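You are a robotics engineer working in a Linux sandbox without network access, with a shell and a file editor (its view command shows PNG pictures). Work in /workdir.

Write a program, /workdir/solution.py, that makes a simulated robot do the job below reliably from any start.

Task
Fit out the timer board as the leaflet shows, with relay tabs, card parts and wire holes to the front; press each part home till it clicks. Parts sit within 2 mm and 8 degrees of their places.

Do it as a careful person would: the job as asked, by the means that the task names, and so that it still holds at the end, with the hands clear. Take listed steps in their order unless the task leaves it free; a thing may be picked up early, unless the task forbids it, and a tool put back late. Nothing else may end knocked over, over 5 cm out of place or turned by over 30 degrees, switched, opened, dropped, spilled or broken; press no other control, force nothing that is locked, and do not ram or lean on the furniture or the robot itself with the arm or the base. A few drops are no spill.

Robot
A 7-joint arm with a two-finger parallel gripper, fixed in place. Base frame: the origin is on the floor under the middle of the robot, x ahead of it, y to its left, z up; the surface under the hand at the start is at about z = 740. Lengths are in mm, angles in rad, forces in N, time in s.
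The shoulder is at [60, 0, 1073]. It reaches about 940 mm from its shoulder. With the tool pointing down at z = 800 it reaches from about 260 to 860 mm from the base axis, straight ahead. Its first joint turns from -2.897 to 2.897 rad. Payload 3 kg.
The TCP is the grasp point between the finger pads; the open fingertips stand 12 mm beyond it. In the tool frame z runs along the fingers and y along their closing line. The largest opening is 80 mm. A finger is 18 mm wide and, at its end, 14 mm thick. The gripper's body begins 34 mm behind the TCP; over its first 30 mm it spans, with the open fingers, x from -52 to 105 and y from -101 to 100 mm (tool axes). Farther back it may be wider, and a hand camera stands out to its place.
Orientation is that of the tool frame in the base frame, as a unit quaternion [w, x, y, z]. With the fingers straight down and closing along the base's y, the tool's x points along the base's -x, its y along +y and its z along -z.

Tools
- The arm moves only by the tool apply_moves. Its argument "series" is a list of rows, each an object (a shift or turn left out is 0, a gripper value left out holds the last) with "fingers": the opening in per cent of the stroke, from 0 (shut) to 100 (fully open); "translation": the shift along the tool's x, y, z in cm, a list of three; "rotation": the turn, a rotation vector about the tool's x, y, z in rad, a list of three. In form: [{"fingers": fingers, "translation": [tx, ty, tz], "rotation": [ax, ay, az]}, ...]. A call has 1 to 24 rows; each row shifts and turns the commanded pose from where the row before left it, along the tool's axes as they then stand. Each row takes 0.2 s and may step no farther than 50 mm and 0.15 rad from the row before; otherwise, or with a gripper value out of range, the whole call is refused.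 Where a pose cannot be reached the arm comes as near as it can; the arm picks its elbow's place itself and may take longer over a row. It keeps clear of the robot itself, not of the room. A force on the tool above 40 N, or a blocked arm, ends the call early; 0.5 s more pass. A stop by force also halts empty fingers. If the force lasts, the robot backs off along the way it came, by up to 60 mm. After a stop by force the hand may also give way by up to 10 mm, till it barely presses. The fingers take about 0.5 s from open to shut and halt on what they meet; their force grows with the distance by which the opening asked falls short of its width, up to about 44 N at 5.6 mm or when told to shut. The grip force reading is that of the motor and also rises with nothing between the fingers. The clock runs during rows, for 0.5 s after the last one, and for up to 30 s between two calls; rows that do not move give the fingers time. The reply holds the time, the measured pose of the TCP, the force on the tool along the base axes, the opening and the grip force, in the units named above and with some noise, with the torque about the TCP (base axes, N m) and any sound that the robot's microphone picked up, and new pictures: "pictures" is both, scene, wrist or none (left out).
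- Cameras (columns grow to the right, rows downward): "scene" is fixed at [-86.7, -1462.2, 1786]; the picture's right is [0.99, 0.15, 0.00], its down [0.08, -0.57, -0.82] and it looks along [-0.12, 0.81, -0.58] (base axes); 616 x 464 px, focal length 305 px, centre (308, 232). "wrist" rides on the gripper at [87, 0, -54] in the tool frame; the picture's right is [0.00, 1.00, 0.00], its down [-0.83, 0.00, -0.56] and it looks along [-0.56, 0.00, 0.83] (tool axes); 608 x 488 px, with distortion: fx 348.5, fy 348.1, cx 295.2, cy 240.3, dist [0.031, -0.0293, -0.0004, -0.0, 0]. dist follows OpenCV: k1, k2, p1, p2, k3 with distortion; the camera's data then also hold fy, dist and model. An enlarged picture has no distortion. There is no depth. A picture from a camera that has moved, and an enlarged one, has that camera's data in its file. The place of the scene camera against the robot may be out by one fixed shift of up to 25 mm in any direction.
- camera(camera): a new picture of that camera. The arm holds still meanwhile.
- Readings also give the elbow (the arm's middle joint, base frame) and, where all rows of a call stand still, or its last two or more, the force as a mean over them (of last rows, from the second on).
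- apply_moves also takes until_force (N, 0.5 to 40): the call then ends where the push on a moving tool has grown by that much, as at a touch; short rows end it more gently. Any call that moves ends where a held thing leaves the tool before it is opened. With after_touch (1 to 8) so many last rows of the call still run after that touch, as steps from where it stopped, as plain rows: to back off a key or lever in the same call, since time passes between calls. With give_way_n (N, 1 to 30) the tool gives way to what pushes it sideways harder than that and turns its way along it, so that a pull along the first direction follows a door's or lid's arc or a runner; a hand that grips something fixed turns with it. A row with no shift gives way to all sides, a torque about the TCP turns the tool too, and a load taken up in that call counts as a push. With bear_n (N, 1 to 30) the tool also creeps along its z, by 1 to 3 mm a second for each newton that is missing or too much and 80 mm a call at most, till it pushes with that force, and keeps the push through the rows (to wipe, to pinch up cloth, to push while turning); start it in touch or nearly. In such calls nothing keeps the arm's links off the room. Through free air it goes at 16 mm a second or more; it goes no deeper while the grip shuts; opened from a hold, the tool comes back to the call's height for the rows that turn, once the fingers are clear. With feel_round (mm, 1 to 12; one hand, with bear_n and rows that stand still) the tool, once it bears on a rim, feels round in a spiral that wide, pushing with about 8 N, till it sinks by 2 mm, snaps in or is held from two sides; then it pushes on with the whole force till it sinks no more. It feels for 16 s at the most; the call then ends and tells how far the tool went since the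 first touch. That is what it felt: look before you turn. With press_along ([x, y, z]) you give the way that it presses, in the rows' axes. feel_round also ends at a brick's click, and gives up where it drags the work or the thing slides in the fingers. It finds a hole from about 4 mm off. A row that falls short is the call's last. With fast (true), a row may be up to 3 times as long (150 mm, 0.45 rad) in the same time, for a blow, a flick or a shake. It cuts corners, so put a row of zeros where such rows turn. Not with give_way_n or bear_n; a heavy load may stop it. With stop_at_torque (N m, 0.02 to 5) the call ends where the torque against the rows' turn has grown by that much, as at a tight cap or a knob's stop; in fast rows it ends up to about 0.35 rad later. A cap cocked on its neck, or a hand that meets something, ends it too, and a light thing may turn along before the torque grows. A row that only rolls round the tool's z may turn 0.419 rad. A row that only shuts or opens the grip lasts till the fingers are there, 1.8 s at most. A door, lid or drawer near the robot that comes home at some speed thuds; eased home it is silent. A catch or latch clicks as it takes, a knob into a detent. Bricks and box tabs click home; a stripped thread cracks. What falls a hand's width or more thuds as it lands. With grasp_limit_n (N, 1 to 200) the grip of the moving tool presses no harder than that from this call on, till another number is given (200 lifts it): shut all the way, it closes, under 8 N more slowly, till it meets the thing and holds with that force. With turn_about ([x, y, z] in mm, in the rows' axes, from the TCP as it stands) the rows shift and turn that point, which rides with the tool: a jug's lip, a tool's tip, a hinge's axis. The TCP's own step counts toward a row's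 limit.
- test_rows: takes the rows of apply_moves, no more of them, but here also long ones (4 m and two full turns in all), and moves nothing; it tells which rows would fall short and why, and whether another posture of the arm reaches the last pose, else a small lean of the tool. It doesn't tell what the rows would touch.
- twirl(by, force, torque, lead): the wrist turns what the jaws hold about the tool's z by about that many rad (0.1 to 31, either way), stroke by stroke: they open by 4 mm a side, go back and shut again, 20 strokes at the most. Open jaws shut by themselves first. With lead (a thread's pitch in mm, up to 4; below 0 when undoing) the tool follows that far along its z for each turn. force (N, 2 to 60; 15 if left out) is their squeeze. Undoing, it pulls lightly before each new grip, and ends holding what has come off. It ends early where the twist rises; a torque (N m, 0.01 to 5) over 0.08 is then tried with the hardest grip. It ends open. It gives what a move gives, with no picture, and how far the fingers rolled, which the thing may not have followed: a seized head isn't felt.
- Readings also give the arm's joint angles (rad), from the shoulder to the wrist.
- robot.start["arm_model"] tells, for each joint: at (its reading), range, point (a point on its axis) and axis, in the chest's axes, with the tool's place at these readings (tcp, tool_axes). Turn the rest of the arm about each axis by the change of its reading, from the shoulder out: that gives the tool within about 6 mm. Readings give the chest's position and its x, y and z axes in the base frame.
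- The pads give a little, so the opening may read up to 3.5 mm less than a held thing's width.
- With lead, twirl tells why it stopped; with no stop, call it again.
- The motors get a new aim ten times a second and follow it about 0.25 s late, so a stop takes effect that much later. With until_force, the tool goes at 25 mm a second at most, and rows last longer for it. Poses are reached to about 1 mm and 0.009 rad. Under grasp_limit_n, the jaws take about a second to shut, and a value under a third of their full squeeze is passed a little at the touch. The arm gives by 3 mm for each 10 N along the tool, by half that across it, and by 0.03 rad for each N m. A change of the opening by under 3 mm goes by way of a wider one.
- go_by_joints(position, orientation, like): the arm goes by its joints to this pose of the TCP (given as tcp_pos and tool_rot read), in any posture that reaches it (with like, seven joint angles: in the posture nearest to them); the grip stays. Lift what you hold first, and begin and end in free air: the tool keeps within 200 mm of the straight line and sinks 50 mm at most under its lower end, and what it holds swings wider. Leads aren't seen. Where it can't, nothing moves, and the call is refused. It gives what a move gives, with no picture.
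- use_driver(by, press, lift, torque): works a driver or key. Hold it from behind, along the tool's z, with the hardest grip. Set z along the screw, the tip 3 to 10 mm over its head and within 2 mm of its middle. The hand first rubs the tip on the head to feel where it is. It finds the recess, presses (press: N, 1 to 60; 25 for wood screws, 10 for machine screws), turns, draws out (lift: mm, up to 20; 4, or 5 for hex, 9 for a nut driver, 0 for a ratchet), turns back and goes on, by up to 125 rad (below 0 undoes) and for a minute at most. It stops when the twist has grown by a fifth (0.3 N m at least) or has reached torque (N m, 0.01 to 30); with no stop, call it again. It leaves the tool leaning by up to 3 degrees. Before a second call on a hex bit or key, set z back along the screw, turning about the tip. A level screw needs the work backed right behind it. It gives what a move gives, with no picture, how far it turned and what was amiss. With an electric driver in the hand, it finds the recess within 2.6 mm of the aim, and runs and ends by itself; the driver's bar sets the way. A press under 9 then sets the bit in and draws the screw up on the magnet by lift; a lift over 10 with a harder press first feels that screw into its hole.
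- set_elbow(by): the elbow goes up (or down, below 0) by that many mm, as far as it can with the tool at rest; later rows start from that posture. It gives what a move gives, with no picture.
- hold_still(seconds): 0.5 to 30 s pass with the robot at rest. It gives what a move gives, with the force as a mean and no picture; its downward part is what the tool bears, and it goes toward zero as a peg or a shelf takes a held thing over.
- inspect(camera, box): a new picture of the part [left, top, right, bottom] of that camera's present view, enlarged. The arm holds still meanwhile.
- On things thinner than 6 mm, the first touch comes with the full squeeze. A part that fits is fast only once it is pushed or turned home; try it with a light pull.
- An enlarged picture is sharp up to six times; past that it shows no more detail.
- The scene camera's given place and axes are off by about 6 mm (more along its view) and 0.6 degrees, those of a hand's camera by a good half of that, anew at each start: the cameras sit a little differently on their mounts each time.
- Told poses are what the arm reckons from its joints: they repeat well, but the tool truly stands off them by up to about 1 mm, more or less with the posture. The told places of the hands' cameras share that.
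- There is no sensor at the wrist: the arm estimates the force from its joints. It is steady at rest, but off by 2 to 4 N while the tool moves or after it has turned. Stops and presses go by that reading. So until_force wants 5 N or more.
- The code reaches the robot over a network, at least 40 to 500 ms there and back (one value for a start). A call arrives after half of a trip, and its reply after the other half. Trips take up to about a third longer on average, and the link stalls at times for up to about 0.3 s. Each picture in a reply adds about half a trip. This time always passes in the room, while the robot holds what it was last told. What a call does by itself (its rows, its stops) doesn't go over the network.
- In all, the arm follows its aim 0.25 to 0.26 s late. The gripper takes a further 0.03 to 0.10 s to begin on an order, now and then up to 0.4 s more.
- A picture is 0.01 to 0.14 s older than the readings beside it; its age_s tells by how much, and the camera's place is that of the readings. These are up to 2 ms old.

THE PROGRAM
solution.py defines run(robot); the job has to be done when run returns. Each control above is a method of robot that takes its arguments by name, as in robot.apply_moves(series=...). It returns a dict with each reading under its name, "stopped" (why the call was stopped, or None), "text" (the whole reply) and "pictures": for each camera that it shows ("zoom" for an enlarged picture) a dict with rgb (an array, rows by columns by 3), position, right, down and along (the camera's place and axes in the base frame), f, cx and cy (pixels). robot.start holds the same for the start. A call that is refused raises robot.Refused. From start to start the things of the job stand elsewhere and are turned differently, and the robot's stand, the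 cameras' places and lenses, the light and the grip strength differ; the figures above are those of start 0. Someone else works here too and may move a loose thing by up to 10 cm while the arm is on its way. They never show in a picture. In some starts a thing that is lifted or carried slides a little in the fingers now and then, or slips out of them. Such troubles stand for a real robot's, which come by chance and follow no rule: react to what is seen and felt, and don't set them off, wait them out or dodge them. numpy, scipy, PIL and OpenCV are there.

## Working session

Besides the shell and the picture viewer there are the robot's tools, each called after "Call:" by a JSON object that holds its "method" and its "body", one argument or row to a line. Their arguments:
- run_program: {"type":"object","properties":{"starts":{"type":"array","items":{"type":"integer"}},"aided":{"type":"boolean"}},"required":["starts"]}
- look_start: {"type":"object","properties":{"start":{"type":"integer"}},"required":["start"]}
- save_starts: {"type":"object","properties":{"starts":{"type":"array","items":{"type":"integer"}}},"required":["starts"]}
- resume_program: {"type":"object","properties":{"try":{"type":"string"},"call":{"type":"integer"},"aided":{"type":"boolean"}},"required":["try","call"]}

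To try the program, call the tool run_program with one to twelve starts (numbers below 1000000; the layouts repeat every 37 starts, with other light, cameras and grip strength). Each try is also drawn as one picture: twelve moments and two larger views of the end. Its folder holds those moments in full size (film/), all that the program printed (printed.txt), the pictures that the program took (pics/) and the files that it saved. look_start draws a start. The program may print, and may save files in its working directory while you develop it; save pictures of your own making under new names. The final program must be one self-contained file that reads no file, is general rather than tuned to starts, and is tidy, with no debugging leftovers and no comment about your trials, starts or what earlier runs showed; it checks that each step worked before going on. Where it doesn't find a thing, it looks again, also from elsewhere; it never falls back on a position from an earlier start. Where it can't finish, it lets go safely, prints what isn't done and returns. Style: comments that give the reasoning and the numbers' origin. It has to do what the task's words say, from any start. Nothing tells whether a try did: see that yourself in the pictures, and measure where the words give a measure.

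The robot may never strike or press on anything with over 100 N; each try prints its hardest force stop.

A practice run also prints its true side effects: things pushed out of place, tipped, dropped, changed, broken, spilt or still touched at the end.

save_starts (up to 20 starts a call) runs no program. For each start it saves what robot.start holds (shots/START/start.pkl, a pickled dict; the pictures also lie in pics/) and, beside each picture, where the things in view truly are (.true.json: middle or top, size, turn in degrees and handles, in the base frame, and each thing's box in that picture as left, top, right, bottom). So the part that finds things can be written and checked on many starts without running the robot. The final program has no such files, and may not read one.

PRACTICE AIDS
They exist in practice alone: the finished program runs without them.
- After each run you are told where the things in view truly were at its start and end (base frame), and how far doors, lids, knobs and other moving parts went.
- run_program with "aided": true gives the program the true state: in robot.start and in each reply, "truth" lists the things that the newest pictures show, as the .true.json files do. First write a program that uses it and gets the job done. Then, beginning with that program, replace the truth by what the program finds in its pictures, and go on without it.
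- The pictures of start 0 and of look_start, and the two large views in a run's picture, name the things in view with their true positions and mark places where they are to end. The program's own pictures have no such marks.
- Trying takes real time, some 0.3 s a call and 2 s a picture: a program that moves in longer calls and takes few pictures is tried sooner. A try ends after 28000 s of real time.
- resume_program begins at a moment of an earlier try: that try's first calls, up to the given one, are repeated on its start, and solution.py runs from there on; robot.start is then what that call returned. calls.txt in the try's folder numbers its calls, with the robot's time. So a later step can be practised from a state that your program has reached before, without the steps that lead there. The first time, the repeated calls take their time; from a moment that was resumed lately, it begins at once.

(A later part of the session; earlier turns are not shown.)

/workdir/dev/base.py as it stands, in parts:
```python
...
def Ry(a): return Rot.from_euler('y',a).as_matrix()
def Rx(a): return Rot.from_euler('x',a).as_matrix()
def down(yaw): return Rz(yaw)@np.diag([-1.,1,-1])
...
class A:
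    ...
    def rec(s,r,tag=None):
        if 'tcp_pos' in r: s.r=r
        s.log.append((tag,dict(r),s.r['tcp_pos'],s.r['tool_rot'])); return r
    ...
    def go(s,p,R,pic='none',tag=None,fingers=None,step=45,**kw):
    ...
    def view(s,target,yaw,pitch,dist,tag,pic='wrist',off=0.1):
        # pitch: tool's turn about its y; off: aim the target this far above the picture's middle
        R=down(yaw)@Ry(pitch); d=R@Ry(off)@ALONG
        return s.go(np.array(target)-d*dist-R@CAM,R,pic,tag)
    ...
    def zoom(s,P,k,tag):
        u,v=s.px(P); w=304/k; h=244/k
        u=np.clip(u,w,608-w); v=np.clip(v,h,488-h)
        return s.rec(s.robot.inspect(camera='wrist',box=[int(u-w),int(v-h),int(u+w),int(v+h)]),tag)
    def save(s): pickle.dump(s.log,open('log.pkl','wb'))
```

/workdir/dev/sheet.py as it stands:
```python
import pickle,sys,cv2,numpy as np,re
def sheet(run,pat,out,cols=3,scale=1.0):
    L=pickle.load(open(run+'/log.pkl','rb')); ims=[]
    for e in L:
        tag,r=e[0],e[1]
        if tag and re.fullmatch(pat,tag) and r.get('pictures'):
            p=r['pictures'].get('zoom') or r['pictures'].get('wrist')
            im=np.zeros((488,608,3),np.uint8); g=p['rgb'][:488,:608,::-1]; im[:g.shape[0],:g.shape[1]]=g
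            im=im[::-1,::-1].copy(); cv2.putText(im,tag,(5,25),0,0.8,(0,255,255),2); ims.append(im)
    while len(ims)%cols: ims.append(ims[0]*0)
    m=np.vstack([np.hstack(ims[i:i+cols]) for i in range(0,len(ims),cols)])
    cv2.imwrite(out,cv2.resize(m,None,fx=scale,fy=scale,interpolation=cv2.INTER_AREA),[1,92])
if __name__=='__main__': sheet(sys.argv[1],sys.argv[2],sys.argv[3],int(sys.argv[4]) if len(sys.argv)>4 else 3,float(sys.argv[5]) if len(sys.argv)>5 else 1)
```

View /workdir/tmp/a.jpg

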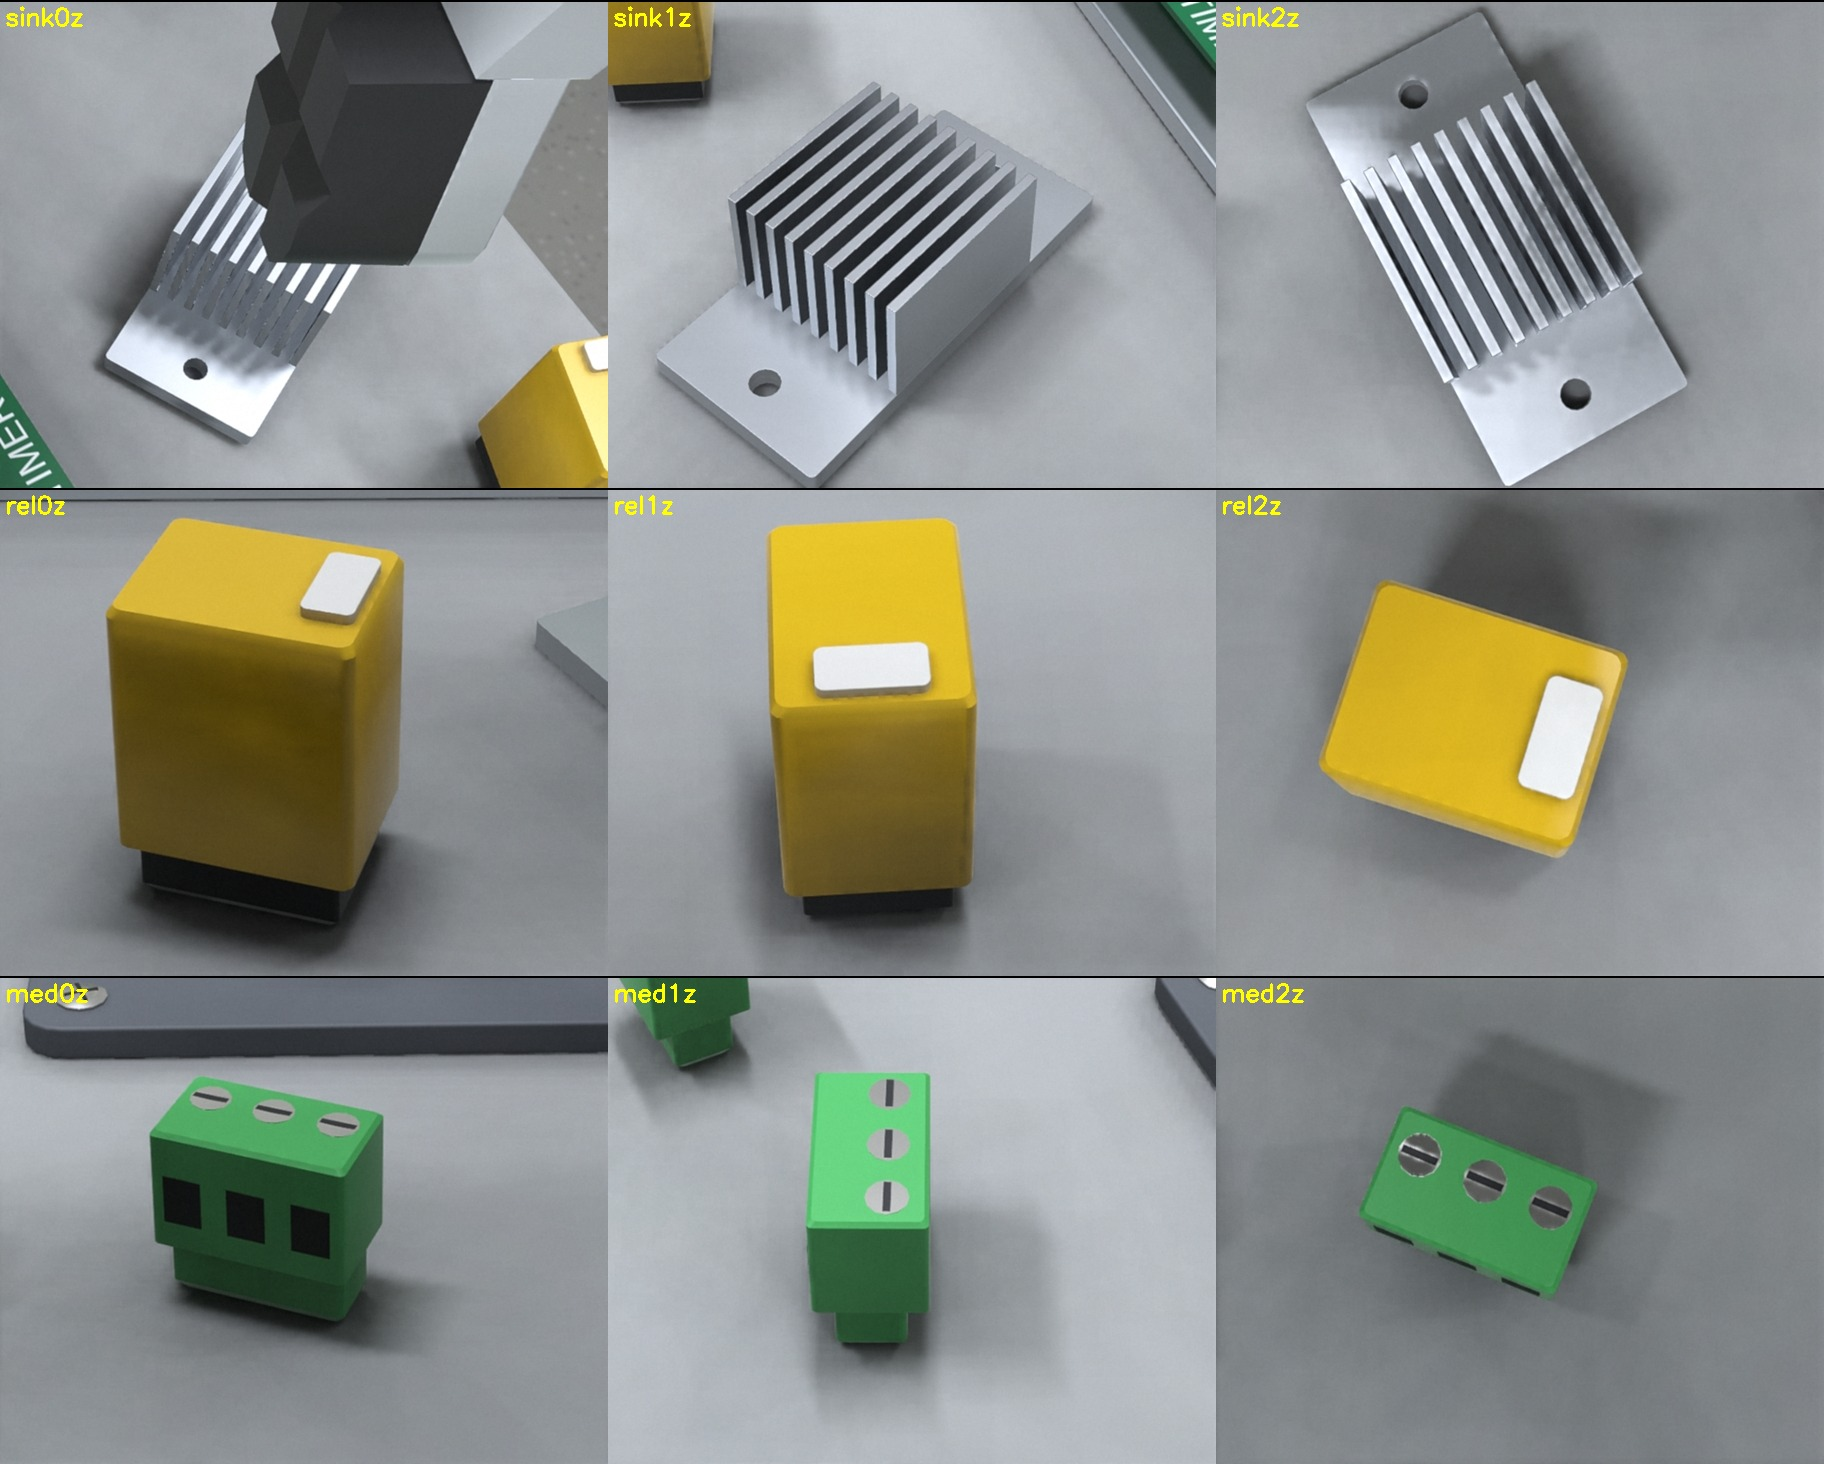

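View /workdir/tmp/b.jpg

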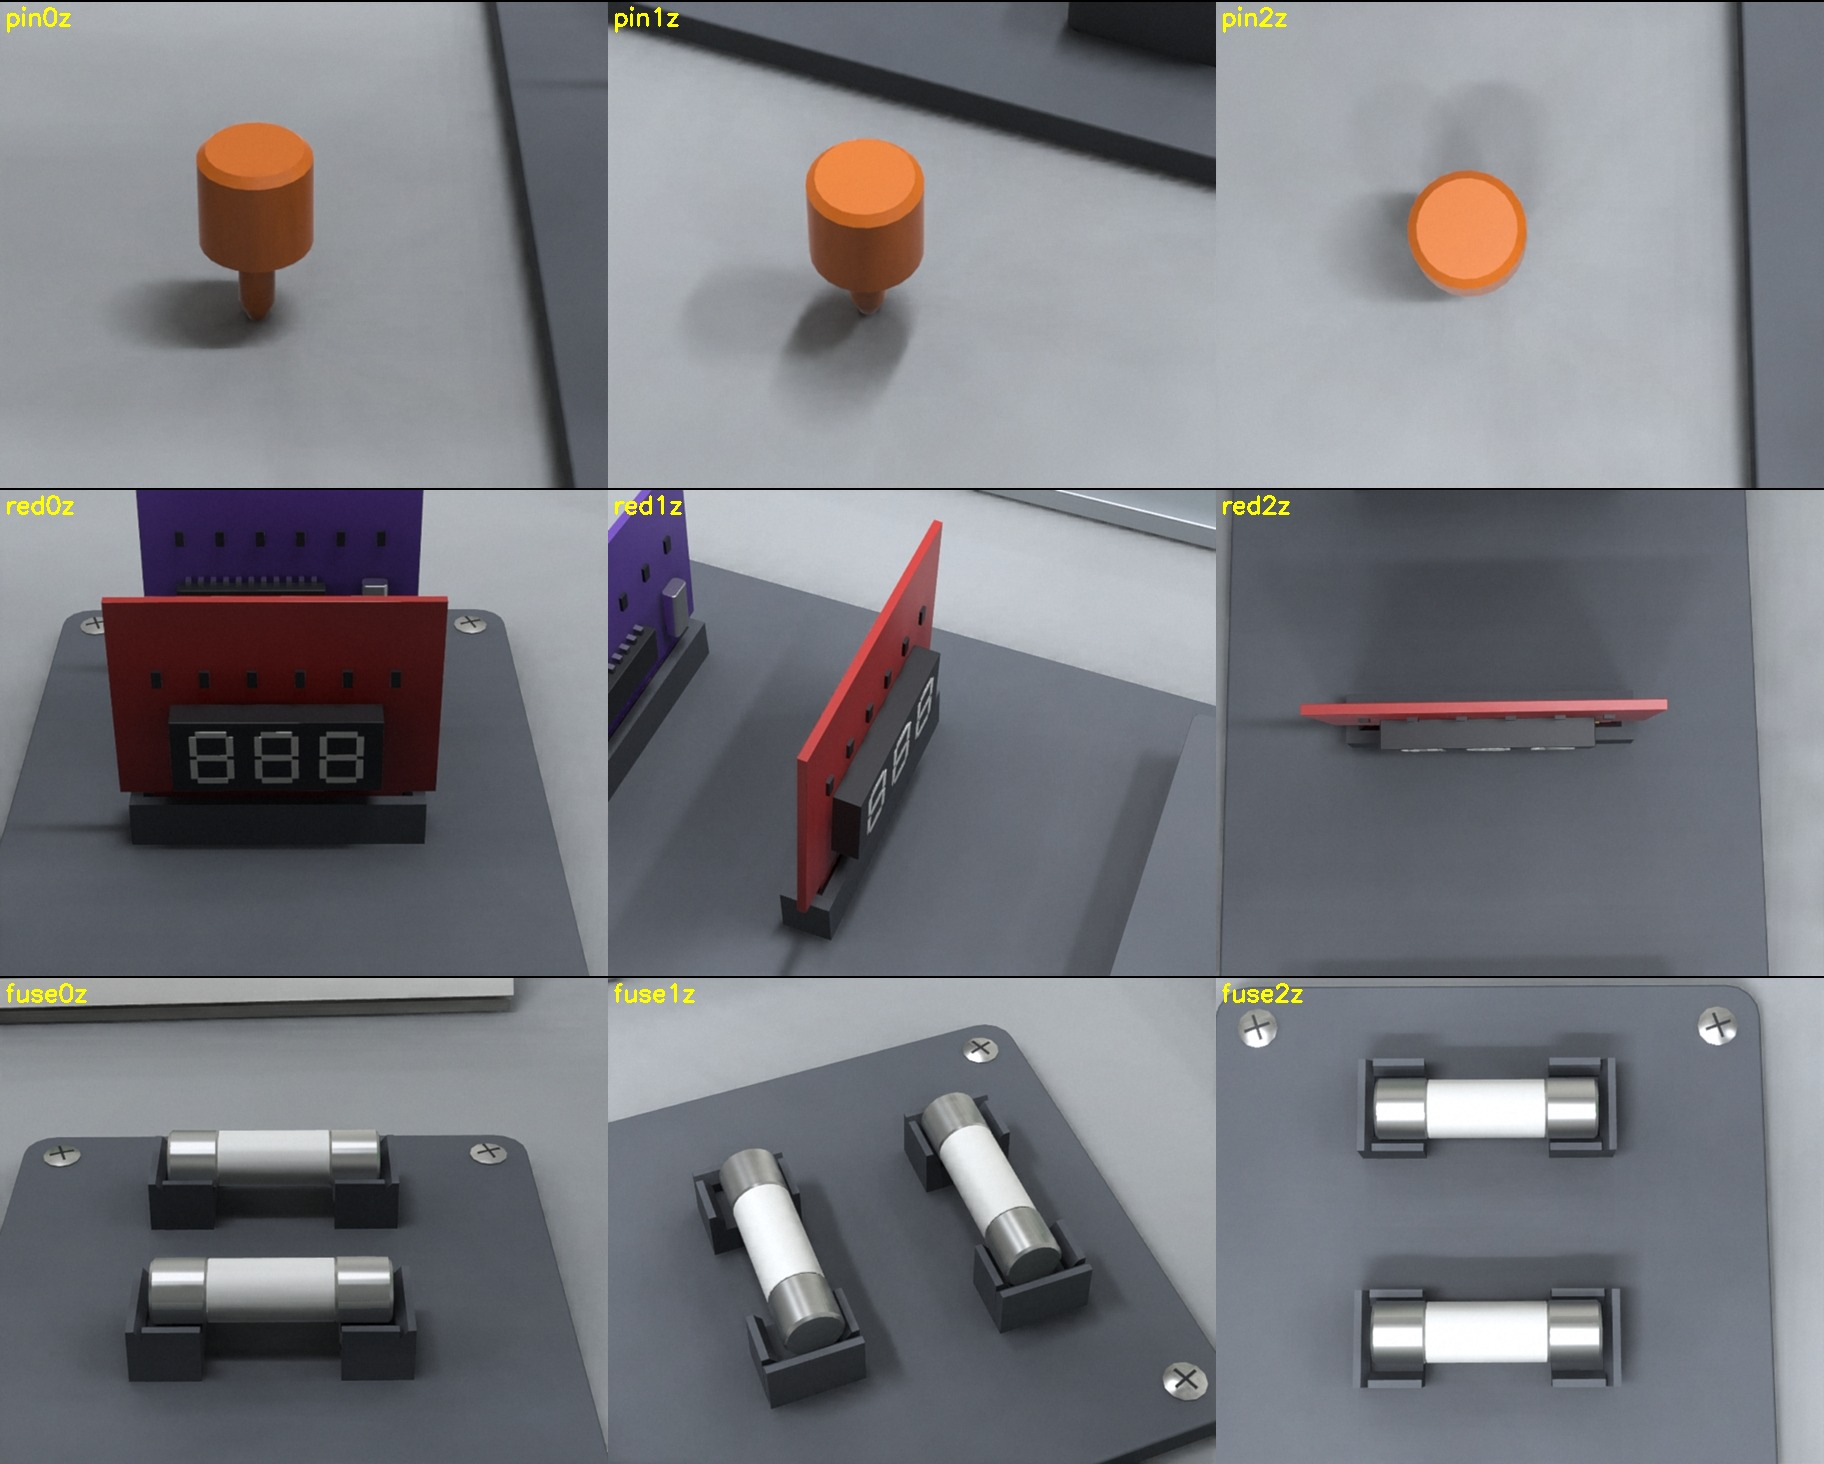

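View /workdir/tmp/c.jpg

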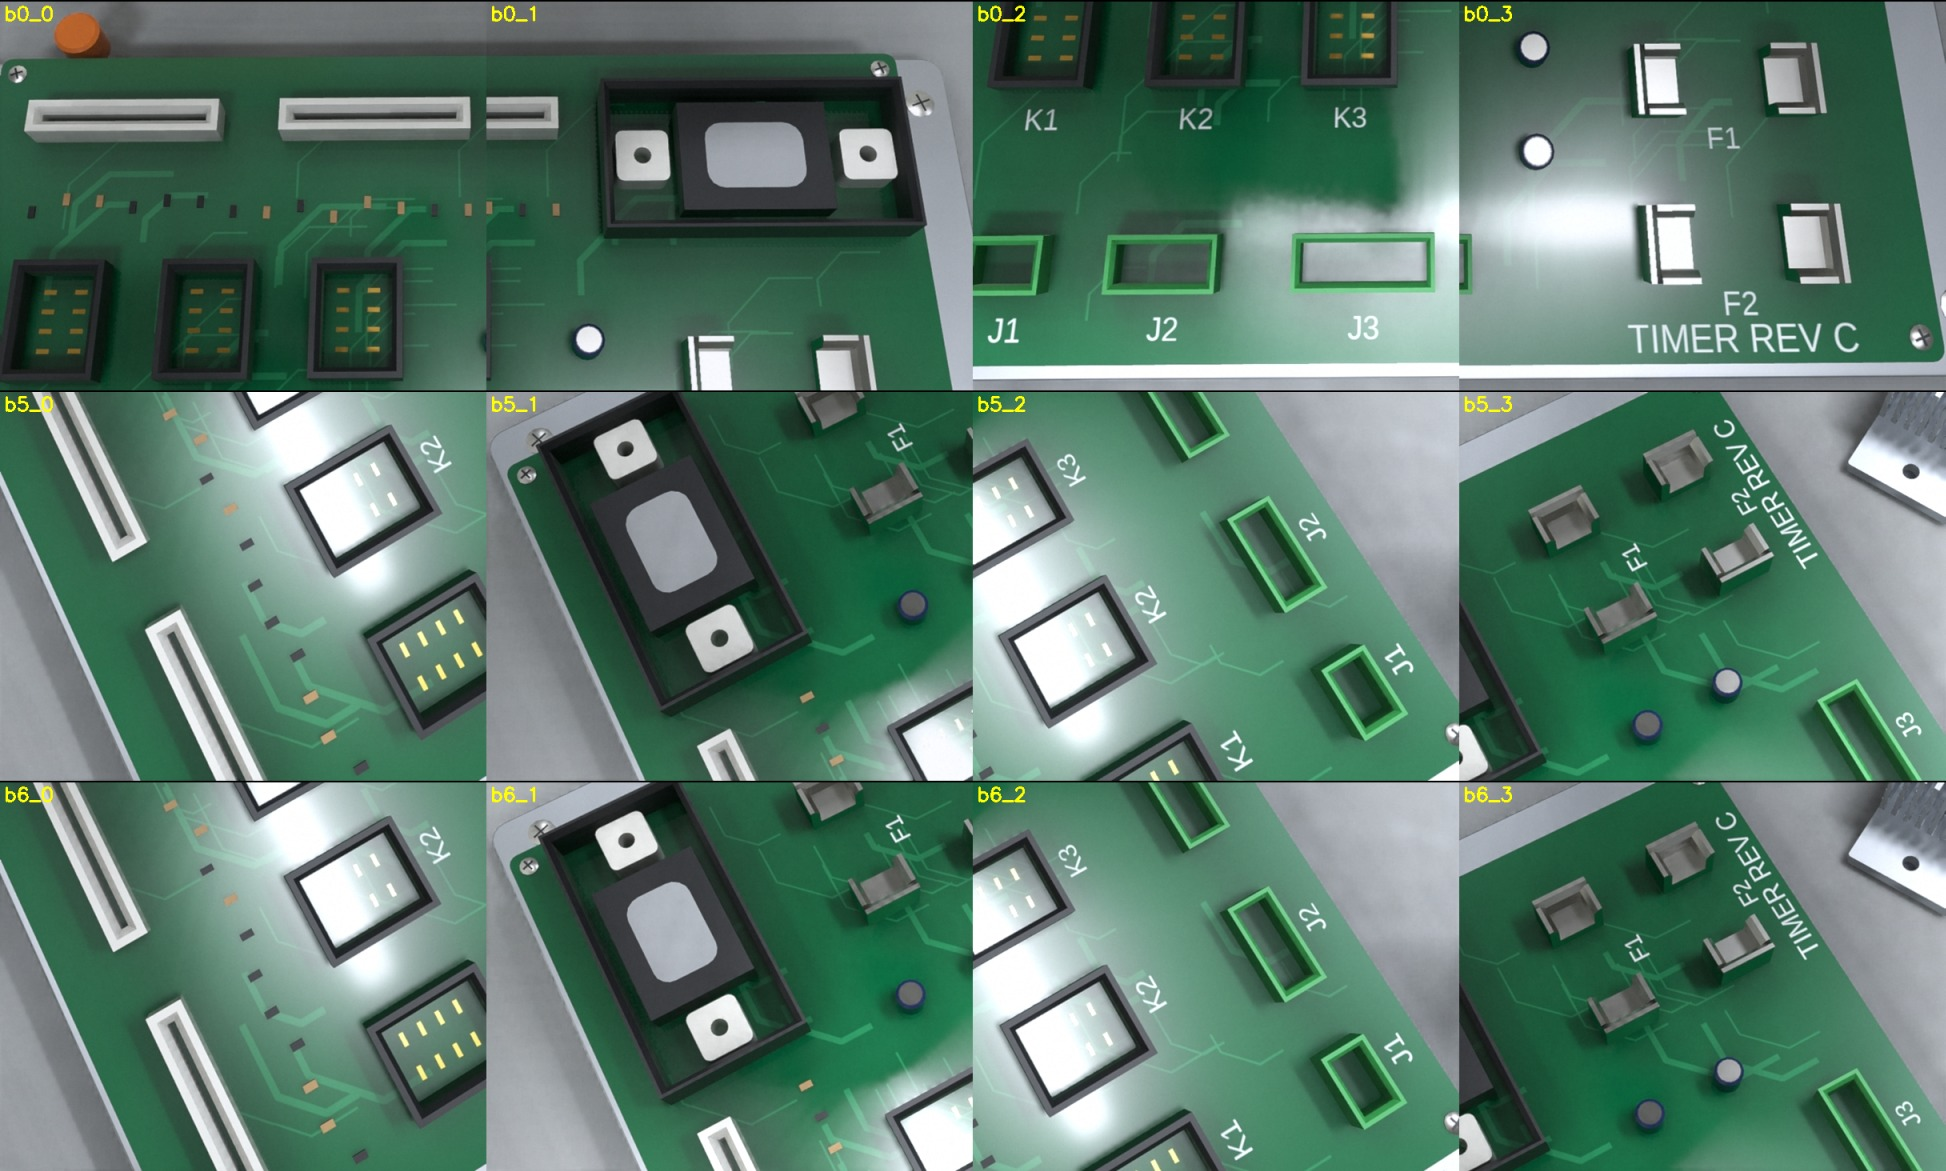

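```bash
cd /workdir; head -14 runs/005_start0/printed.txt; python3 -c "
import pickle
L=pickle.load(open('runs/005_start0/log.pkl','rb'))
for e in L:
    if e[0] in('board4','board5'): print(e[1]['text']); print([k for k in e[1]])
print(L[0][1].get('truth'))
"
```

```text
board0 aim [641.1 -50.  936. ] err [ 0.16 -0.2  -0.36] [-0.0002  0.0023 -0.002 ] None F [0.0, -0.4, -0.4] gap 80.0 0.0 None [-0.    0.37 -0.08  1.9   0.01  1.08 -0.09]
board1 aim [627.5 -21.7 936. ] err [-0.27 -0.71  0.34] [0.0008 0.0008 0.0029] None F [-0.5, -0.4, 0.4] gap 80.0 0.0 None [-0.01  0.29  0.01  2.03 -0.2   0.96 -0.78]
board2 aim [627.5 -78.3 936. ] err [0.33 1.31 0.04] [-0.001   0.0009 -0.0047] None F [0.6, -1.9, -2.9] gap 80.0 0.1 None [-0.01  0.32 -0.17  1.99  0.22  1.    0.6 ]
board3 aim [603.4   4.6 931.4] err [-0.3  -0.2  -0.02] [0.0004 0.0005 0.0022] None F [-2.0, 0.0, 1.2] gap 80.0 0.0 None [ 0.01  0.2   0.07  2.21 -0.44  0.8  -1.21]
board4 aim [ 603.4 -104.6  931.4] err [-0.7  17.9  -0.12] [-0.0009 -0.002  -0.4743] None F [-1.9, 1.9, 1.1] gap 80.0 0.2 None [-1.59  1.72  1.7   2.16 -1.48  1.5  -3.64]
board5 aim [565.5 -50.  935.3] err [ 37.32 -35.7   -3.77] [ 0.5109  0.2961 -2.0137] None F [-2.1, 1.9, 1.1] gap 80.0 0.1 None [-1.58  1.72  1.7   2.16 -1.48  1.5  -3.64]
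board6 aim [683.2 -50.  891.4] err [-80.82 -34.6   41.24] [-0.1579 -0.1038 -2.0597] None F [-1.8, 2.3, 0.8] gap 80.0 0.1 None [-1.58  1.72  1.7   2.16 -1.48  1.5  -3.64]
sink0 aim [ 377.  -125.   876.3] err [224.63  41.2   55.05] [ 0.7644  0.4479 -1.9506] None F [-1.5, 2.4, 1.1] gap 80.0 0.1 None [-1.58  1.72  1.7   2.17 -1.48  1.5  -3.64]
sink1 aim [ 443.2 -173.3  893.6] err [ 0.3  -0.95  1.05] [-0.0016 -0.0026  0.0002] None F [-0.6, 1.5, 0.3] gap 80.0 0.0 None [-2.15  1.16  1.56  2.54 -1.18  1.1  -0.91]
sink2 aim [ 498.6 -125.   898.3] err [-0.15  1.1   0.01] [-0.0012  0.0007  0.0043] None F [-0.1, -1.5, 0.9] gap 80.0 0.0 None [-1.51  0.79  1.36  2.19 -0.8   1.39  0.35]
rel0 aim [355.  -54.  884.3] err [-0.37  0.    0.25] [-0.002   0.0042 -0.0004] None F [0.7, 0.7, 0.8] gap 80.0 0.1 None [-0.45 -0.32  0.62  3.01  1.96  0.11 -1.75]
rel1 aim [ 421.2 -102.3  901.6] err [-0.   -0.45 -0.25] [ 0.0069 -0.004  -0.0012] None F [-0.3, 2.0, 0.8] gap 80.0 0.0 None [-0.7  -0.19  0.4   2.78  0.53  0.58 -1.95]
rel2 aim [476.6 -54.  906.3] err [ 0.15  0.1  -0.29] [-0.0067  0.0007 -0.0027] None F [-0.2, -1.6, 0.1] gap 80.0 0.1 None [-0.84  0.14  0.74  2.36 -0.15  1.08  0.01]
blue0 aim [402.   50.  884.3] err [-0.17 -0.4   0.75] [ 0.0082  0.0022 -0.0002] None F [0.2, 1.0, 0.2] gap 80.0 0.1 None [-2.42  0.2   2.27  2.86 -1.96  0.08  1.77]
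clock: 19.4
tcp_pos: [602.7, -86.7, 931.3]
tool_rot: [-0.075, 0.851, 0.503, 0.129]
force: [-1.9, 1.9, 1.1]
torque: [0.02, -0.06, -0.19]
finger_gap: 80.0
grip_force: 0.2
joint angles: [-1.587, 1.723, 1.705, 2.161, -1.48, 1.501, -3.639]
elbow: [137.0, -315.0, 1036.0]
out of reach, approached as far as the arm can: row 1 (row 1: joint 2, 7 at its end (1 is at the shoulder); short by 5.0 mm and 0.14 rad)
joints allow a turn about the tool's z of: [5.76, 0.0]
chest position: [-0.1, -0.2, 1072.8]
chest axes: [[1.0, 0.0, 0.0], [0.0, 1.0, 0.0], [0.0, 0.0, 1.0]]
['stopped', 'text', 'clock', 'tcp_pos', 'tool_rot', 'force', 'torque', 'finger_gap', 'grip_force', 'joint angles', 'elbow', 'out of reach, approached as far as the arm can', "joints allow a turn about the tool's z of", 'chest position', 'chest axes', 'truth', 'pictures']
clock: 20.6
tcp_pos: [602.8, -85.7, 931.5]
tool_rot: [-0.072, 0.849, 0.508, 0.127]
force: [-2.1, 1.9, 1.1]
torque: [-0.02, -0.05, -0.12]
finger_gap: 80.0
grip_force: 0.1
joint angles: [-1.583, 1.717, 1.703, 2.162, -1.484, 1.503, -3.644]
elbow: [138.1, -315.0, 1038.1]
out of reach, approached as far as the arm can: row 1 (row 1: joint 2, 7 at its end (1 is at the shoulder); short by 2.0 mm and 0.122 rad)
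joints allow a turn about the tool's z of: [5.76, 0.0]
chest position: [-0.1, -0.2, 1072.8]
chest axes: [[1.0, 0.0, 0.0], [0.0, 1.0, 0.0], [0.0, 0.0, 1.0]]
['stopped', 'text', 'clock', 'tcp_pos', 'tool_rot', 'force', 'torque', 'finger_gap', 'grip_force', 'joint angles', 'elbow', 'out of reach, approached as far as the arm can', "joints allow a turn about the tool's z of", 'chest position', 'chest axes', 'truth', 'pictures']
[{'name': 'finned heat sink', 'centre': [462.0, -125.0, 753.0], 'size': [76.0, 36.0, 26.0], 'yaw': 29.0, 'tilt': 0, 'foot_top_z': [740.0, 766.0]}, {'name': 'orange push pin', 'centre': [689.0, 44.0, 751.0], 'size': [13.0, 13.0, 23.0], 'yaw': 135.0, 'tilt': 0, 'foot_top_z': [740.0, 763.0]}, {'name': 'red display card', 'centre': [600.0, 185.0, 770.0], 'size': [56.0, 7.0, 50.0], 'yaw': -90.0, 'tilt': 4, 'foot_top_z': [745.0, 795.0]}, {'name': 'purple logic card', 'centre': [651.0, 185.0, 770.0], 'size': [56.0, 5.0, 50.0], 'yaw': -90.0, 'tilt': 3, 'foot_top_z': [745.0, 795.0]}, {'name': 'cartridge fuse', 'centre': [657.0, -282.0, 756.0], 'size': [38.0, 10.0, 10.0], 'yaw': -90.0, 'tilt': 11, 'foot_top_z': [750.0, 762.0]}, {'name': 'cartridge fuse', 'centre': [619.0, -282.0, 756.0], 'size': [38.0, 10.0, 10.0], 'yaw': -90.0, 'tilt': 11, 'foot_top_z': [750.0, 762.0]}, {'name': 'blue relay', 'centre': [485.0, 142.0, 761.0], 'size': [22.0, 28.0, 41.0], 'yaw': -124.0, 'tilt': 0, 'foot_top_z': [740.0, 781.0]}, {'name': 'yellow relay', 'centre': [440.0, -54.0, 761.0], 'size': [22.0, 28.0, 41.0], 'yaw': -18.0, 'tilt': 0, 'foot_top_z': [740.0, 781.0]}, {'name': 'blue relay', 'centre': [487.0, 50.0, 761.0], 'size': [22.0, 28.0, 41.0], 'yaw': -124.0, 'tilt': 0, 'foot_top_z': [740.0, 781.0]}, {'name': 'leaflet', 'centre': [830.0, -124.0, 873.0], 'size': [420.0, 193.0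, 265.0], 'yaw': -87.0, 'tilt': 0, 'foot_top_z': [740.0, 1005.0]}, {'name': 'red trackball ball', 'centre': [529.0, -406.0, 764.0], 'size': [34.0, 34.0, 34.0], 'yaw': 0.0, 'tilt': 0, 'foot_top_z': [747.0, 781.0]}, {'name': 'small white dish', 'centre': [529.0, -406.0, 750.0], 'size': [70.0, 68.0, 19.0], 'yaw': 0.0, 'tilt': 0, 'foot_top_z': [740.0, 759.0]}]
```

```bash
cd /workdir; cat dev/base.py > solution.py; cat >> solution.py <<'E'
def run(robot):
    a=A(robot); c=[605,-50,749]
    def szoom(tag,P,k=6):
        s=robot.start['pictures']['scene']; d=P-s['position']
        u=s['cx']+s['f']*(d@s['right'])/(d@s['along']); v=s['cy']+s['f']*(d@s['down'])/(d@s['along'])
        a.rec(robot.inspect(camera='scene',box=[int(u-308/k),int(v-232/k),int(u+308/k),int(v+232/k)]),tag)
    # hand shape: tool z horizontal-ish to the scene camera
    for i,(yaw,pitch,roll,f) in enumerate([(-0.4,0,0,100),(-0.4,0,0.4,100),(1.2,0,0,100),(1.2,0.4,0,100),(1.2,0.4,0,15),(-0.4,0,0.4,15)]):
        a.go([520,-150,1000],down(yaw)@Ry(pitch)@Rx(-roll),'wrist',f'hand{i}',fingers=f); szoom(f'hs{i}',a.p+[0,0,60])
    T=np.array([520,-200,820.]); R=down(0)
    a.go(T,R,fingers=100)
    for i in range(3): a.rec(robot.apply_moves(series=[{},{}])); print('zero',a.p-T)
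    for i in range(4): a.go(T,R,tag='fix')
    for d in (0.1,0.1,0.1,0.1,-0.1,-0.1,-0.1,-0.1,0.3,0.3,-0.3,-0.3,1,1,-1,-1):
        p=a.p; a.rec(robot.apply_moves(series=[dict(translation=[0,d/10,0])])); print('step',d,(a.p-p).round(2),(a.p-T).round(2))
    for k in range(3):
        p=a.p; a.rec(robot.apply_moves(series=[dict(translation=[0,0,0.3])]*5)); print('down15',(a.p-p).round(2))
        p=a.p; a.rec(robot.apply_moves(series=[dict(translation=[0,0,-0.3])]*5)); print('up15',(a.p-p).round(2))
    a.go([530,-200,775],R,fingers=0,pic='wrist',tag='shut')
    r=a.rec(robot.apply_moves(series=[dict(translation=[0,0,0.2])]*16,until_force=5)); print(r['text'])
    r=a.rec(robot.hold_still(seconds=0.5)); print(r['text'])
    a.go([530,-200,900],R,fingers=100)
    for i,(yaw,pitch,dist) in enumerate([(0,-0.3,240),(-0.8,0,240),(-1.57,0,240),(-0.8,0.4,240),(0,0.45,240),(0.8,0,240),(1.57,0,240)]):
        for j,P in enumerate([[645,0,750],[645,-110,750],[570,-110,750],[570,0,750]]):
            a.view(P,yaw,pitch,dist,f'board{i}_{j}',off=0.1,pic='wrist' if j==0 else 'none'); a.zoom(P,3,f'b{i}_{j}')
    for n,P in dict(rack=[600,185,750],tray=[590,-282,750]).items():
        for i,(yaw,pitch) in enumerate([(0,-0.2),(0.9,0),(-0.9,0),(0,0.4)]):
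            a.view(P,yaw,pitch,250,f'{n}{i}',pic='none',off=0.1); a.zoom(P,1.9,f'{n}{i}z')
    a.save()
E
```

```text
(no output)
```

Call:
{"method": "run_program", "body": {
  "starts": [0],
  "aided": true
}}

```text
start 0: the program ran to its end; ended at 127 s after 118 calls; force stops 0; side effects: none; picture: runs/006_start0/film.png
truly, at the start (base frame, mm): finned heat sink middle [462.0, -125.0, 753.0], turned 29.0 degrees; orange push pin middle [561.0, 267.0, 751.0], turned -4.0 degrees; orange push pin middle [689.0, 44.0, 751.0], turned 135.0 degrees; red display card middle [600.0, 185.0, 770.0], turned -90.0 degrees; purple logic card middle [651.0, 185.0, 770.0], turned -90.0 degrees; cartridge fuse middle [657.0, -282.0, 756.0], turned -90.0 degrees; cartridge fuse middle [619.0, -282.0, 756.0], turned -90.0 degrees; blue relay middle [485.0, 142.0, 761.0], turned -124.0 degrees; yellow relay middle [440.0, -54.0, 761.0], turned -18.0 degrees; blue relay middle [487.0, 50.0, 761.0], turned -124.0 degrees; short terminal block middle [442.0, -219.0, 751.0], turned 95.0 degrees; medium terminal block middle [451.0, -266.0, 751.0], turned -112.0 degrees; long terminal block middle [658.0, -383.0, 751.0], turned 55.0 degrees; leaflet middle [830.0, -124.0, 873.0], turned -87.0 degrees
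truly, at the end (base frame, mm): finned heat sink middle [462.0, -125.0, 753.0], turned 29.0 degrees; cartridge fuse middle [657.0, -282.0, 756.0], turned -90.0 degrees; cartridge fuse middle [619.0, -282.0, 756.0], turned -90.0 degrees; blue relay middle [485.0, 142.0, 761.0], turned -124.0 degrees; yellow relay middle [440.0, -54.0, 761.0], turned -18.0 degrees; blue relay middle [487.0, 50.0, 761.0], turned -124.0 degrees; short terminal block middle [442.0, -219.0, 751.0], turned 95.0 degrees; medium terminal block middle [451.0, -266.0, 751.0], turned -112.0 degrees; long terminal block middle [658.0, -383.0, 751.0], turned 55.0 degrees; red trackball ball middle [529.0, -406.0, 764.0], turned 0.0 degrees; small white dish middle [529.0, -406.0, 750.0], turned 0.0 degrees; leaflet middle [830.0, -124.0, 873.0], turned -87.0 degrees; teal t-shirt middle [529.0, -632.0, 784.0], its own corners (two of the hem, then the upper outer ends) [[435.0, -640.0, 743.0], [539.0, -614.0, 742.0], [448.0, -758.0, 752.0], [460.0, -573.0, 741.0]], the middle of its top edge [638.0, -664.0, 744.0], 12% lying open
129.9  906.8] err [0.59 0.17 0.06] [0.0029 0.0034 0.0011] None F [-0.6, 1.3, 1.2] gap 80.0 0.0 None [-0.48  0.33  0.26  2.1  -0.12  0.73 -0.94]
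board5_2 aim [ 550.7 -129.9  906.8] err [-0.11  0.17 -0.64] [0.0018 0.0008 0.0011] None F [-0.9, 0.1, 0.4] gap 80.0 0.0 None [-0.53  0.15  0.27  2.37 -0.06  0.64 -1.02]
board5_3 aim [550.7 -19.9 906.8] err [-0.11  0.07  0.36] [ 0.      0.     -0.0033] None F [-0.7, 1.4, 1.4] gap 80.0 0.1 None [-0.39  0.1   0.35  2.42 -0.06  0.62 -0.79]
board6_0 aim [645.  -27.7 906.8] err [-0.08  0.29 -0.44] [-0.     -0.0028  0.0008] None F [-1.5, 2.4, 2.0] gap 80.0 0.0 None [-0.47  0.36  0.43  2.08 -0.22  0.74 -1.47]
board6_1 aim [ 645.  -137.7  906.8] err [ 0.52 -0.11  0.36] [-0.0014  0.0042  0.0008] None F [-0.7, 1.9, 1.2] gap 80.0 0.1 None [-0.59  0.4   0.37  2.01 -0.21  0.77 -1.66]
board6_2 aim [ 570.  -137.7  906.8] err [-0.08 -0.11 -0.14] [-0.     -0.0028  0.0008] None F [-1.2, 2.6, 2.6] gap 80.0 0.0 None [-0.66  0.2   0.39  2.3  -0.13  0.65 -1.74]
board6_3 aim [570.  -27.7 906.8] err [-0.28  0.29 -0.44] [-0.     -0.0028  0.0008] None F [-0.9, 2.1, 2.8] gap 80.0 0.3 None [-0.52  0.16  0.47  2.36 -0.12  0.64 -1.54]
rack0 aim [535.3 185.  905.9] err [ 0.83 -0.4   0.43] [-0.0038 -0.0003 -0.0024] None F [-0.3, 0.8, 0.0] gap 80.0 0.0 None [-0.06  0.12  0.41  2.48 -0.32  0.39  0.64]
rack1 aim [579.8 159.6 915.6] err [ 0.18  0.14 -0.32] [0.0009 0.0027 0.0023] None F [-1.2, 2.2, 0.1] gap 80.0 0.1 None [-0.28  0.25  0.57  2.23 -0.2   0.71 -0.46]
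rack2 aim [579.8 210.4 915.6] err [-0.32  0.66  0.28] [ 0.0027 -0.0035  0.0022] None F [1.3, -0.8, -1.2] gap 80.0 0.0 None [ 0.06  0.26  0.33  2.18 -0.13  0.71  1.37]
rack3 aim [634.6 185.  915.2] err [-0.39 -1.2  -0.59] [ 0.0016  0.0046 -0.0024] None F [-1.2, 0.4, 0.3] gap 80.0 0.0 None [-0.1   0.62  0.46  1.62 -0.13  1.34  0.39]
tray0 aim [ 525.3 -282.   905.9] err [ 0.03  0.1  -0.07] [-0.0024 -0.0023  0.0038] None F [-0.1, 1.7, 0.9] gap 80.0 0.0 None [-0.82  0.19  0.26  2.36  0.14  0.42 -0.69]
tray1 aim [ 569.8 -307.4  915.6] err [ 0.28 -0.06 -0.12] [0.0027 0.0035 0.0005] None F [-1.1, 1.1, 1.4] gap 80.0 0.0 None [-0.83  0.36  0.29  2.04 -0.14  0.78 -1.35]
tray2 aim [ 569.8 -256.6  915.6] err [ 0.38 -0.34  0.08] [-0.0035 -0.0027 -0.0067] None F [1.1, 0.9, -0.8] gap 80.0 0.1 None [-0.51  0.28  0.04  2.14 -0.02  0.72  0.45]
tray3 aim [ 624.6 -282.   915.2] err [ 0.41 -0.1  -0.09] [ 0.0039 -0.0013 -0.0008] None F [-0.6, 0.4, -0.3] gap 80.0 0.1 None [-0.54  0.65  0.15  1.5  -0.24  1.38 -0.3 ]
```

```bash
cd /workdir; R=$(ls -d runs/*|tail -1); head -72 $R/printed.txt | cut -c1-170; python3 dev/sheet.py $R 'hs\d' tmp/a.jpg;  python3 -c "
import cv2
cv2.imwrite('tmp/a.jpg',cv2.imread('tmp/a.jpg')[::-1,::-1])"; python3 dev/sheet.py $R 'hand[04]|shut' tmp/b.jpg
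```

```text
hand0 aim [ 520. -150. 1000.] err [ 0.1 -0.2 -0.2] [ 0.0051  0.0051 -0.0007] None F [0.0, -1.2, -1.9] gap 80.0 0.0 None [-0.13 -0.1  -0.18  2.38 -0.02  0.87  0.1 ]
hand1 aim [ 520. -150. 1000.] err [-0.1  0.1  0. ] [-0.0064 -0.004   0.0003] None F [0.6, -0.6, -0.7] gap 80.0 0.0 None [-0.13 -0.09 -0.29  2.38  0.48  0.91 -0.33]
hand2 aim [ 520. -150. 1000.] err [0.  0.6 0.3] [0.0072 0.0001 0.001 ] None F [-0.5, 0.9, 1.1] gap 80.0 0.1 None [-0.06 -0.1  -0.25  2.38 -0.02  0.86 -1.5 ]
hand3 aim [ 520. -150. 1000.] err [ 0.  -0.1  0.2] [-0.0042 -0.0005 -0.0004] None F [-1.1, -0.2, 0.0] gap 80.0 0.1 None [-0.05 -0.06 -0.15  2.33 -0.49  1.   -1.1 ]
hand4 aim [ 520. -150. 1000.] err [ 0.  -0.1  0.2] [-0.0042 -0.0005 -0.0004] None F [-1.2, -0.2, 0.2] gap 12.1 0.0 None [-0.05 -0.06 -0.15  2.33 -0.49  1.   -1.1 ]
hand5 aim [ 520. -150. 1000.] err [-0.2 -0.9  0. ] [0.0074 0.0031 0.0024] None F [0.0, -0.7, -1.5] gap 12.1 0.1 None [-0.16 -0.08 -0.27  2.37  0.49  0.92 -0.34]
None aim [ 520. -200.  820.] err [ 0.2  0.1 -0.1] [-0.006 -0.002 -0.004] None F [-0.6, -1.0, -0.5] gap 80.0 0.1 None [-0.12  0.35 -0.26  2.39  0.21  0.42 -0.56]
zero [0.3 0.1 0. ]
zero [0.2 0.1 0. ]
zero [0.3 0.1 0. ]
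fix aim [ 520. -200.  820.] err [0.3 0.  0. ] [ 0.004 -0.002 -0.004] None F [-0.4, -0.3, -0.8] gap 80.0 0.2 None [-0.13  0.35 -0.26  2.38  0.22  0.43 -0.56]
fix aim [ 520. -200.  820.] err [-0.7  0.   0. ] [0.002 0.006 0.006] None F [-0.4, -0.6, -1.0] gap 80.0 0.1 None [-0.12  0.35 -0.26  2.38  0.21  0.44 -0.56]
fix aim [ 520. -200.  820.] err [0. 0. 0.] [-0.006 -0.004 -0.004] None F [-0.2, -0.7, -1.0] gap 80.0 0.0 None [-0.12  0.35 -0.26  2.39  0.21  0.42 -0.56]
fix aim [ 520. -200.  820.] err [ 0.  -0.4  0. ] [ 0.004 -0.002  0.006] None F [-0.1, -0.5, -0.9] gap 80.0 0.1 None [-0.13  0.35 -0.26  2.38  0.22  0.43 -0.57]
step 0.1 [0.  0.1 0. ] [ 0.  -0.3  0. ]
step 0.1 [0. 0. 0.] [ 0.  -0.3  0. ]
step 0.1 [0. 0. 0.] [ 0.  -0.3  0. ]
step 0.1 [0. 0. 0.] [ 0.  -0.3  0. ]
step -0.1 [0. 0. 0.] [ 0.  -0.3  0. ]
step -0.1 [0. 0. 0.] [ 0.  -0.3  0. ]
step -0.1 [0. 0. 0.] [ 0.  -0.3  0. ]
step -0.1 [0. 0. 0.] [ 0.  -0.3  0. ]
step 0.3 [0. 0. 0.] [ 0.  -0.3  0. ]
step 0.3 [0. 0. 0.] [ 0.  -0.3  0. ]
step -0.3 [0. 0. 0.] [ 0.  -0.3  0. ]
step -0.3 [0. 0. 0.] [ 0.  -0.3  0. ]
step 1 [0.2 1.3 0.2] [0.2 1.  0.2]
step 1 [-0.1  1.1 -0.1] [0.1 2.1 0.1]
step -1 [ 0.  -1.3  0. ] [0.1 0.8 0.1]
step -1 [ 0.1 -1.  -0.2] [ 0.2 -0.2 -0.1]
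down15 [  0.   -0.1 -15. ]
up15 [ 0.   0.  15.2]
down15 [  0.2  -0.2 -15. ]
up15 [ 0.  0. 15.]
down15 [ -0.1   0.9 -15.3]
up15 [-0.3 -0.4 15.1]
shut aim [ 530. -200.  775.] err [ 0.4 -0.1 -0.3] [-0.004  0.006 -0.002] None F [-0.2, -1.3, -0.8] gap 0.0 30.6 None [-0.16  0.49 -0.21  2.32  0.26  0.36 -0.58]
clock: 49.5
tcp_pos: [530.5, -200.8, 752.8]
tool_rot: [-0.003, 0.0, 1.0, -0.002]
force: [0.7, 0.1, 0.1]
torque: [0.02, 0.14, 0.08]
finger_gap: 0.0
grip_force: 30.6
joint angles: [-0.182, 0.546, -0.178, 2.299, 0.276, 0.319, -0.597]
elbow: [287.0, -56.9, 1301.0]
joints allow a turn about the tool's z of: [3.142, -4.014]
chest position: [-0.1, -0.2, 1072.8]
chest axes: [[1.0, 0.0, 0.0], [0.0, 1.0, 0.0], [0.0, 0.0, 1.0]]
stopped in row 13: the force on the tool changed by as much as was asked; the commanded pose now lies on the row's line, as far along as the tool got
clock: 50.6
tcp_pos: [530.5, -200.8, 752.8]
tool_rot: [-0.003, 0.0, 1.0, -0.002]
force: [0.2, 0.1, 0.3]
mean force: [0.35, 0.13, 0.33]
torque: [0.0, 0.1, 0.03]
finger_gap: 0.0
grip_force: 30.8
joint angles: [-0.182, 0.546, -0.18, 2.299, 0.276, 0.319, -0.597]
elbow: [287.0, -56.9, 1301.0]
chest position: [-0.1, -0.2, 1072.8]
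chest axes: [[1.0, 0.0, 0.0], [0.0, 1.0, 0.0], [0.0, 0.0, 1.0]]
None aim [ 530. -200.  900.] err [-1.1  0.1 -0.2] [0.    0.002 0.   ] None F [0.8, 1.2, -0.1] gap 80.0 0.1 None [-0.09  0.17 -0.31  2.36  0.09  0.62 -0.46]
board0_0 aim [572.2   0.  891.7] err [0.9  0.6  0.85] [ 0.0006 -0.001  -0.004 ] None F [-0.2, 1.1, 0.4] gap 80.0 0.0 None [ 0.17  0.14 -0.15  2.55  0.1   0.15 -0.07]
board0_1 aim [ 572.2 -110.   891.7] err [ 0.6  -0.4   0.15] [0.004  0.0009 0.0006] None F [-0.3, 1.3, 0.1] gap 80.0 0.0 None [-0.11  0.17 -0.07  2.49  0.35  0.19 -0.51]
board0_2 aim [ 497.2 -110.   891.7] err [-0.6  -0.1  -0.65] [-0.0062 -0.0053  0.0011] None F [1.2, 0.9, 0.7] gap 80.0 0.0 None [-0.15  0.01 -0.03  2.73  0.46  0.11 -0.64]
board0_3 aim [497.2   0.  891.7] err [0.   0.2  0.65] [ 0.002  -0.0033  0.0003] None F [0.5, 1.3, 0.6] gap 80.0 0.1 None [-0.09 -0.02  0.09  2.79  0.04  0.07 -0.03]
board1_0 aim [625.7  19.9 906.8] err [-0.21 -0.57 -0.44] [-0.0013  0.0071 -0.0037] None F [0.7, -0.2, -1.8] gap 80.0 0.0 None [-0.03  0.28  0.06  2.15 -0.03  0.71  0.86]
board1_1 aim [625.7 -90.1 906.8] err [ 0.69 -0.17 -0.24] [ 0.0063 -0.0005 -0.0011] None F [1.3, 0.0, -0.7] gap 80.0 0.1 None [-0.16  0.3   0.    2.13  0.01  0.71  0.64]
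board1_2 aim [550.7 -90.1 906.8] err [ 0.19 -0.37 -0.44] [-0.0018  0.0008  0.0007] None F [0.5, 0.0, -0.7] gap 80.0 0.0 None [-0.17  0.12 -0.01  2.4  -0.    0.62  0.62]
board1_3 aim [550.7  19.9 906.8] err [-0.31  0.13 -0.34] [-0.0018  0.0008 -0.0011] None F [1.8, -1.1, -0.3] gap 80.0 0.1 None [-0.04  0.1   0.08  2.43 -0.02  0.62  0.86]
board2_0 aim [645.   27.7 906.8] err [-0.48  0.71  0.56] [-0.0042 -0.0014  0.002 ] None F [1.4, -1.2, -1.2] gap 80.0 0.0 None [ 0.06  0.33 -0.01  2.09 -0.    0.73  1.62]
```

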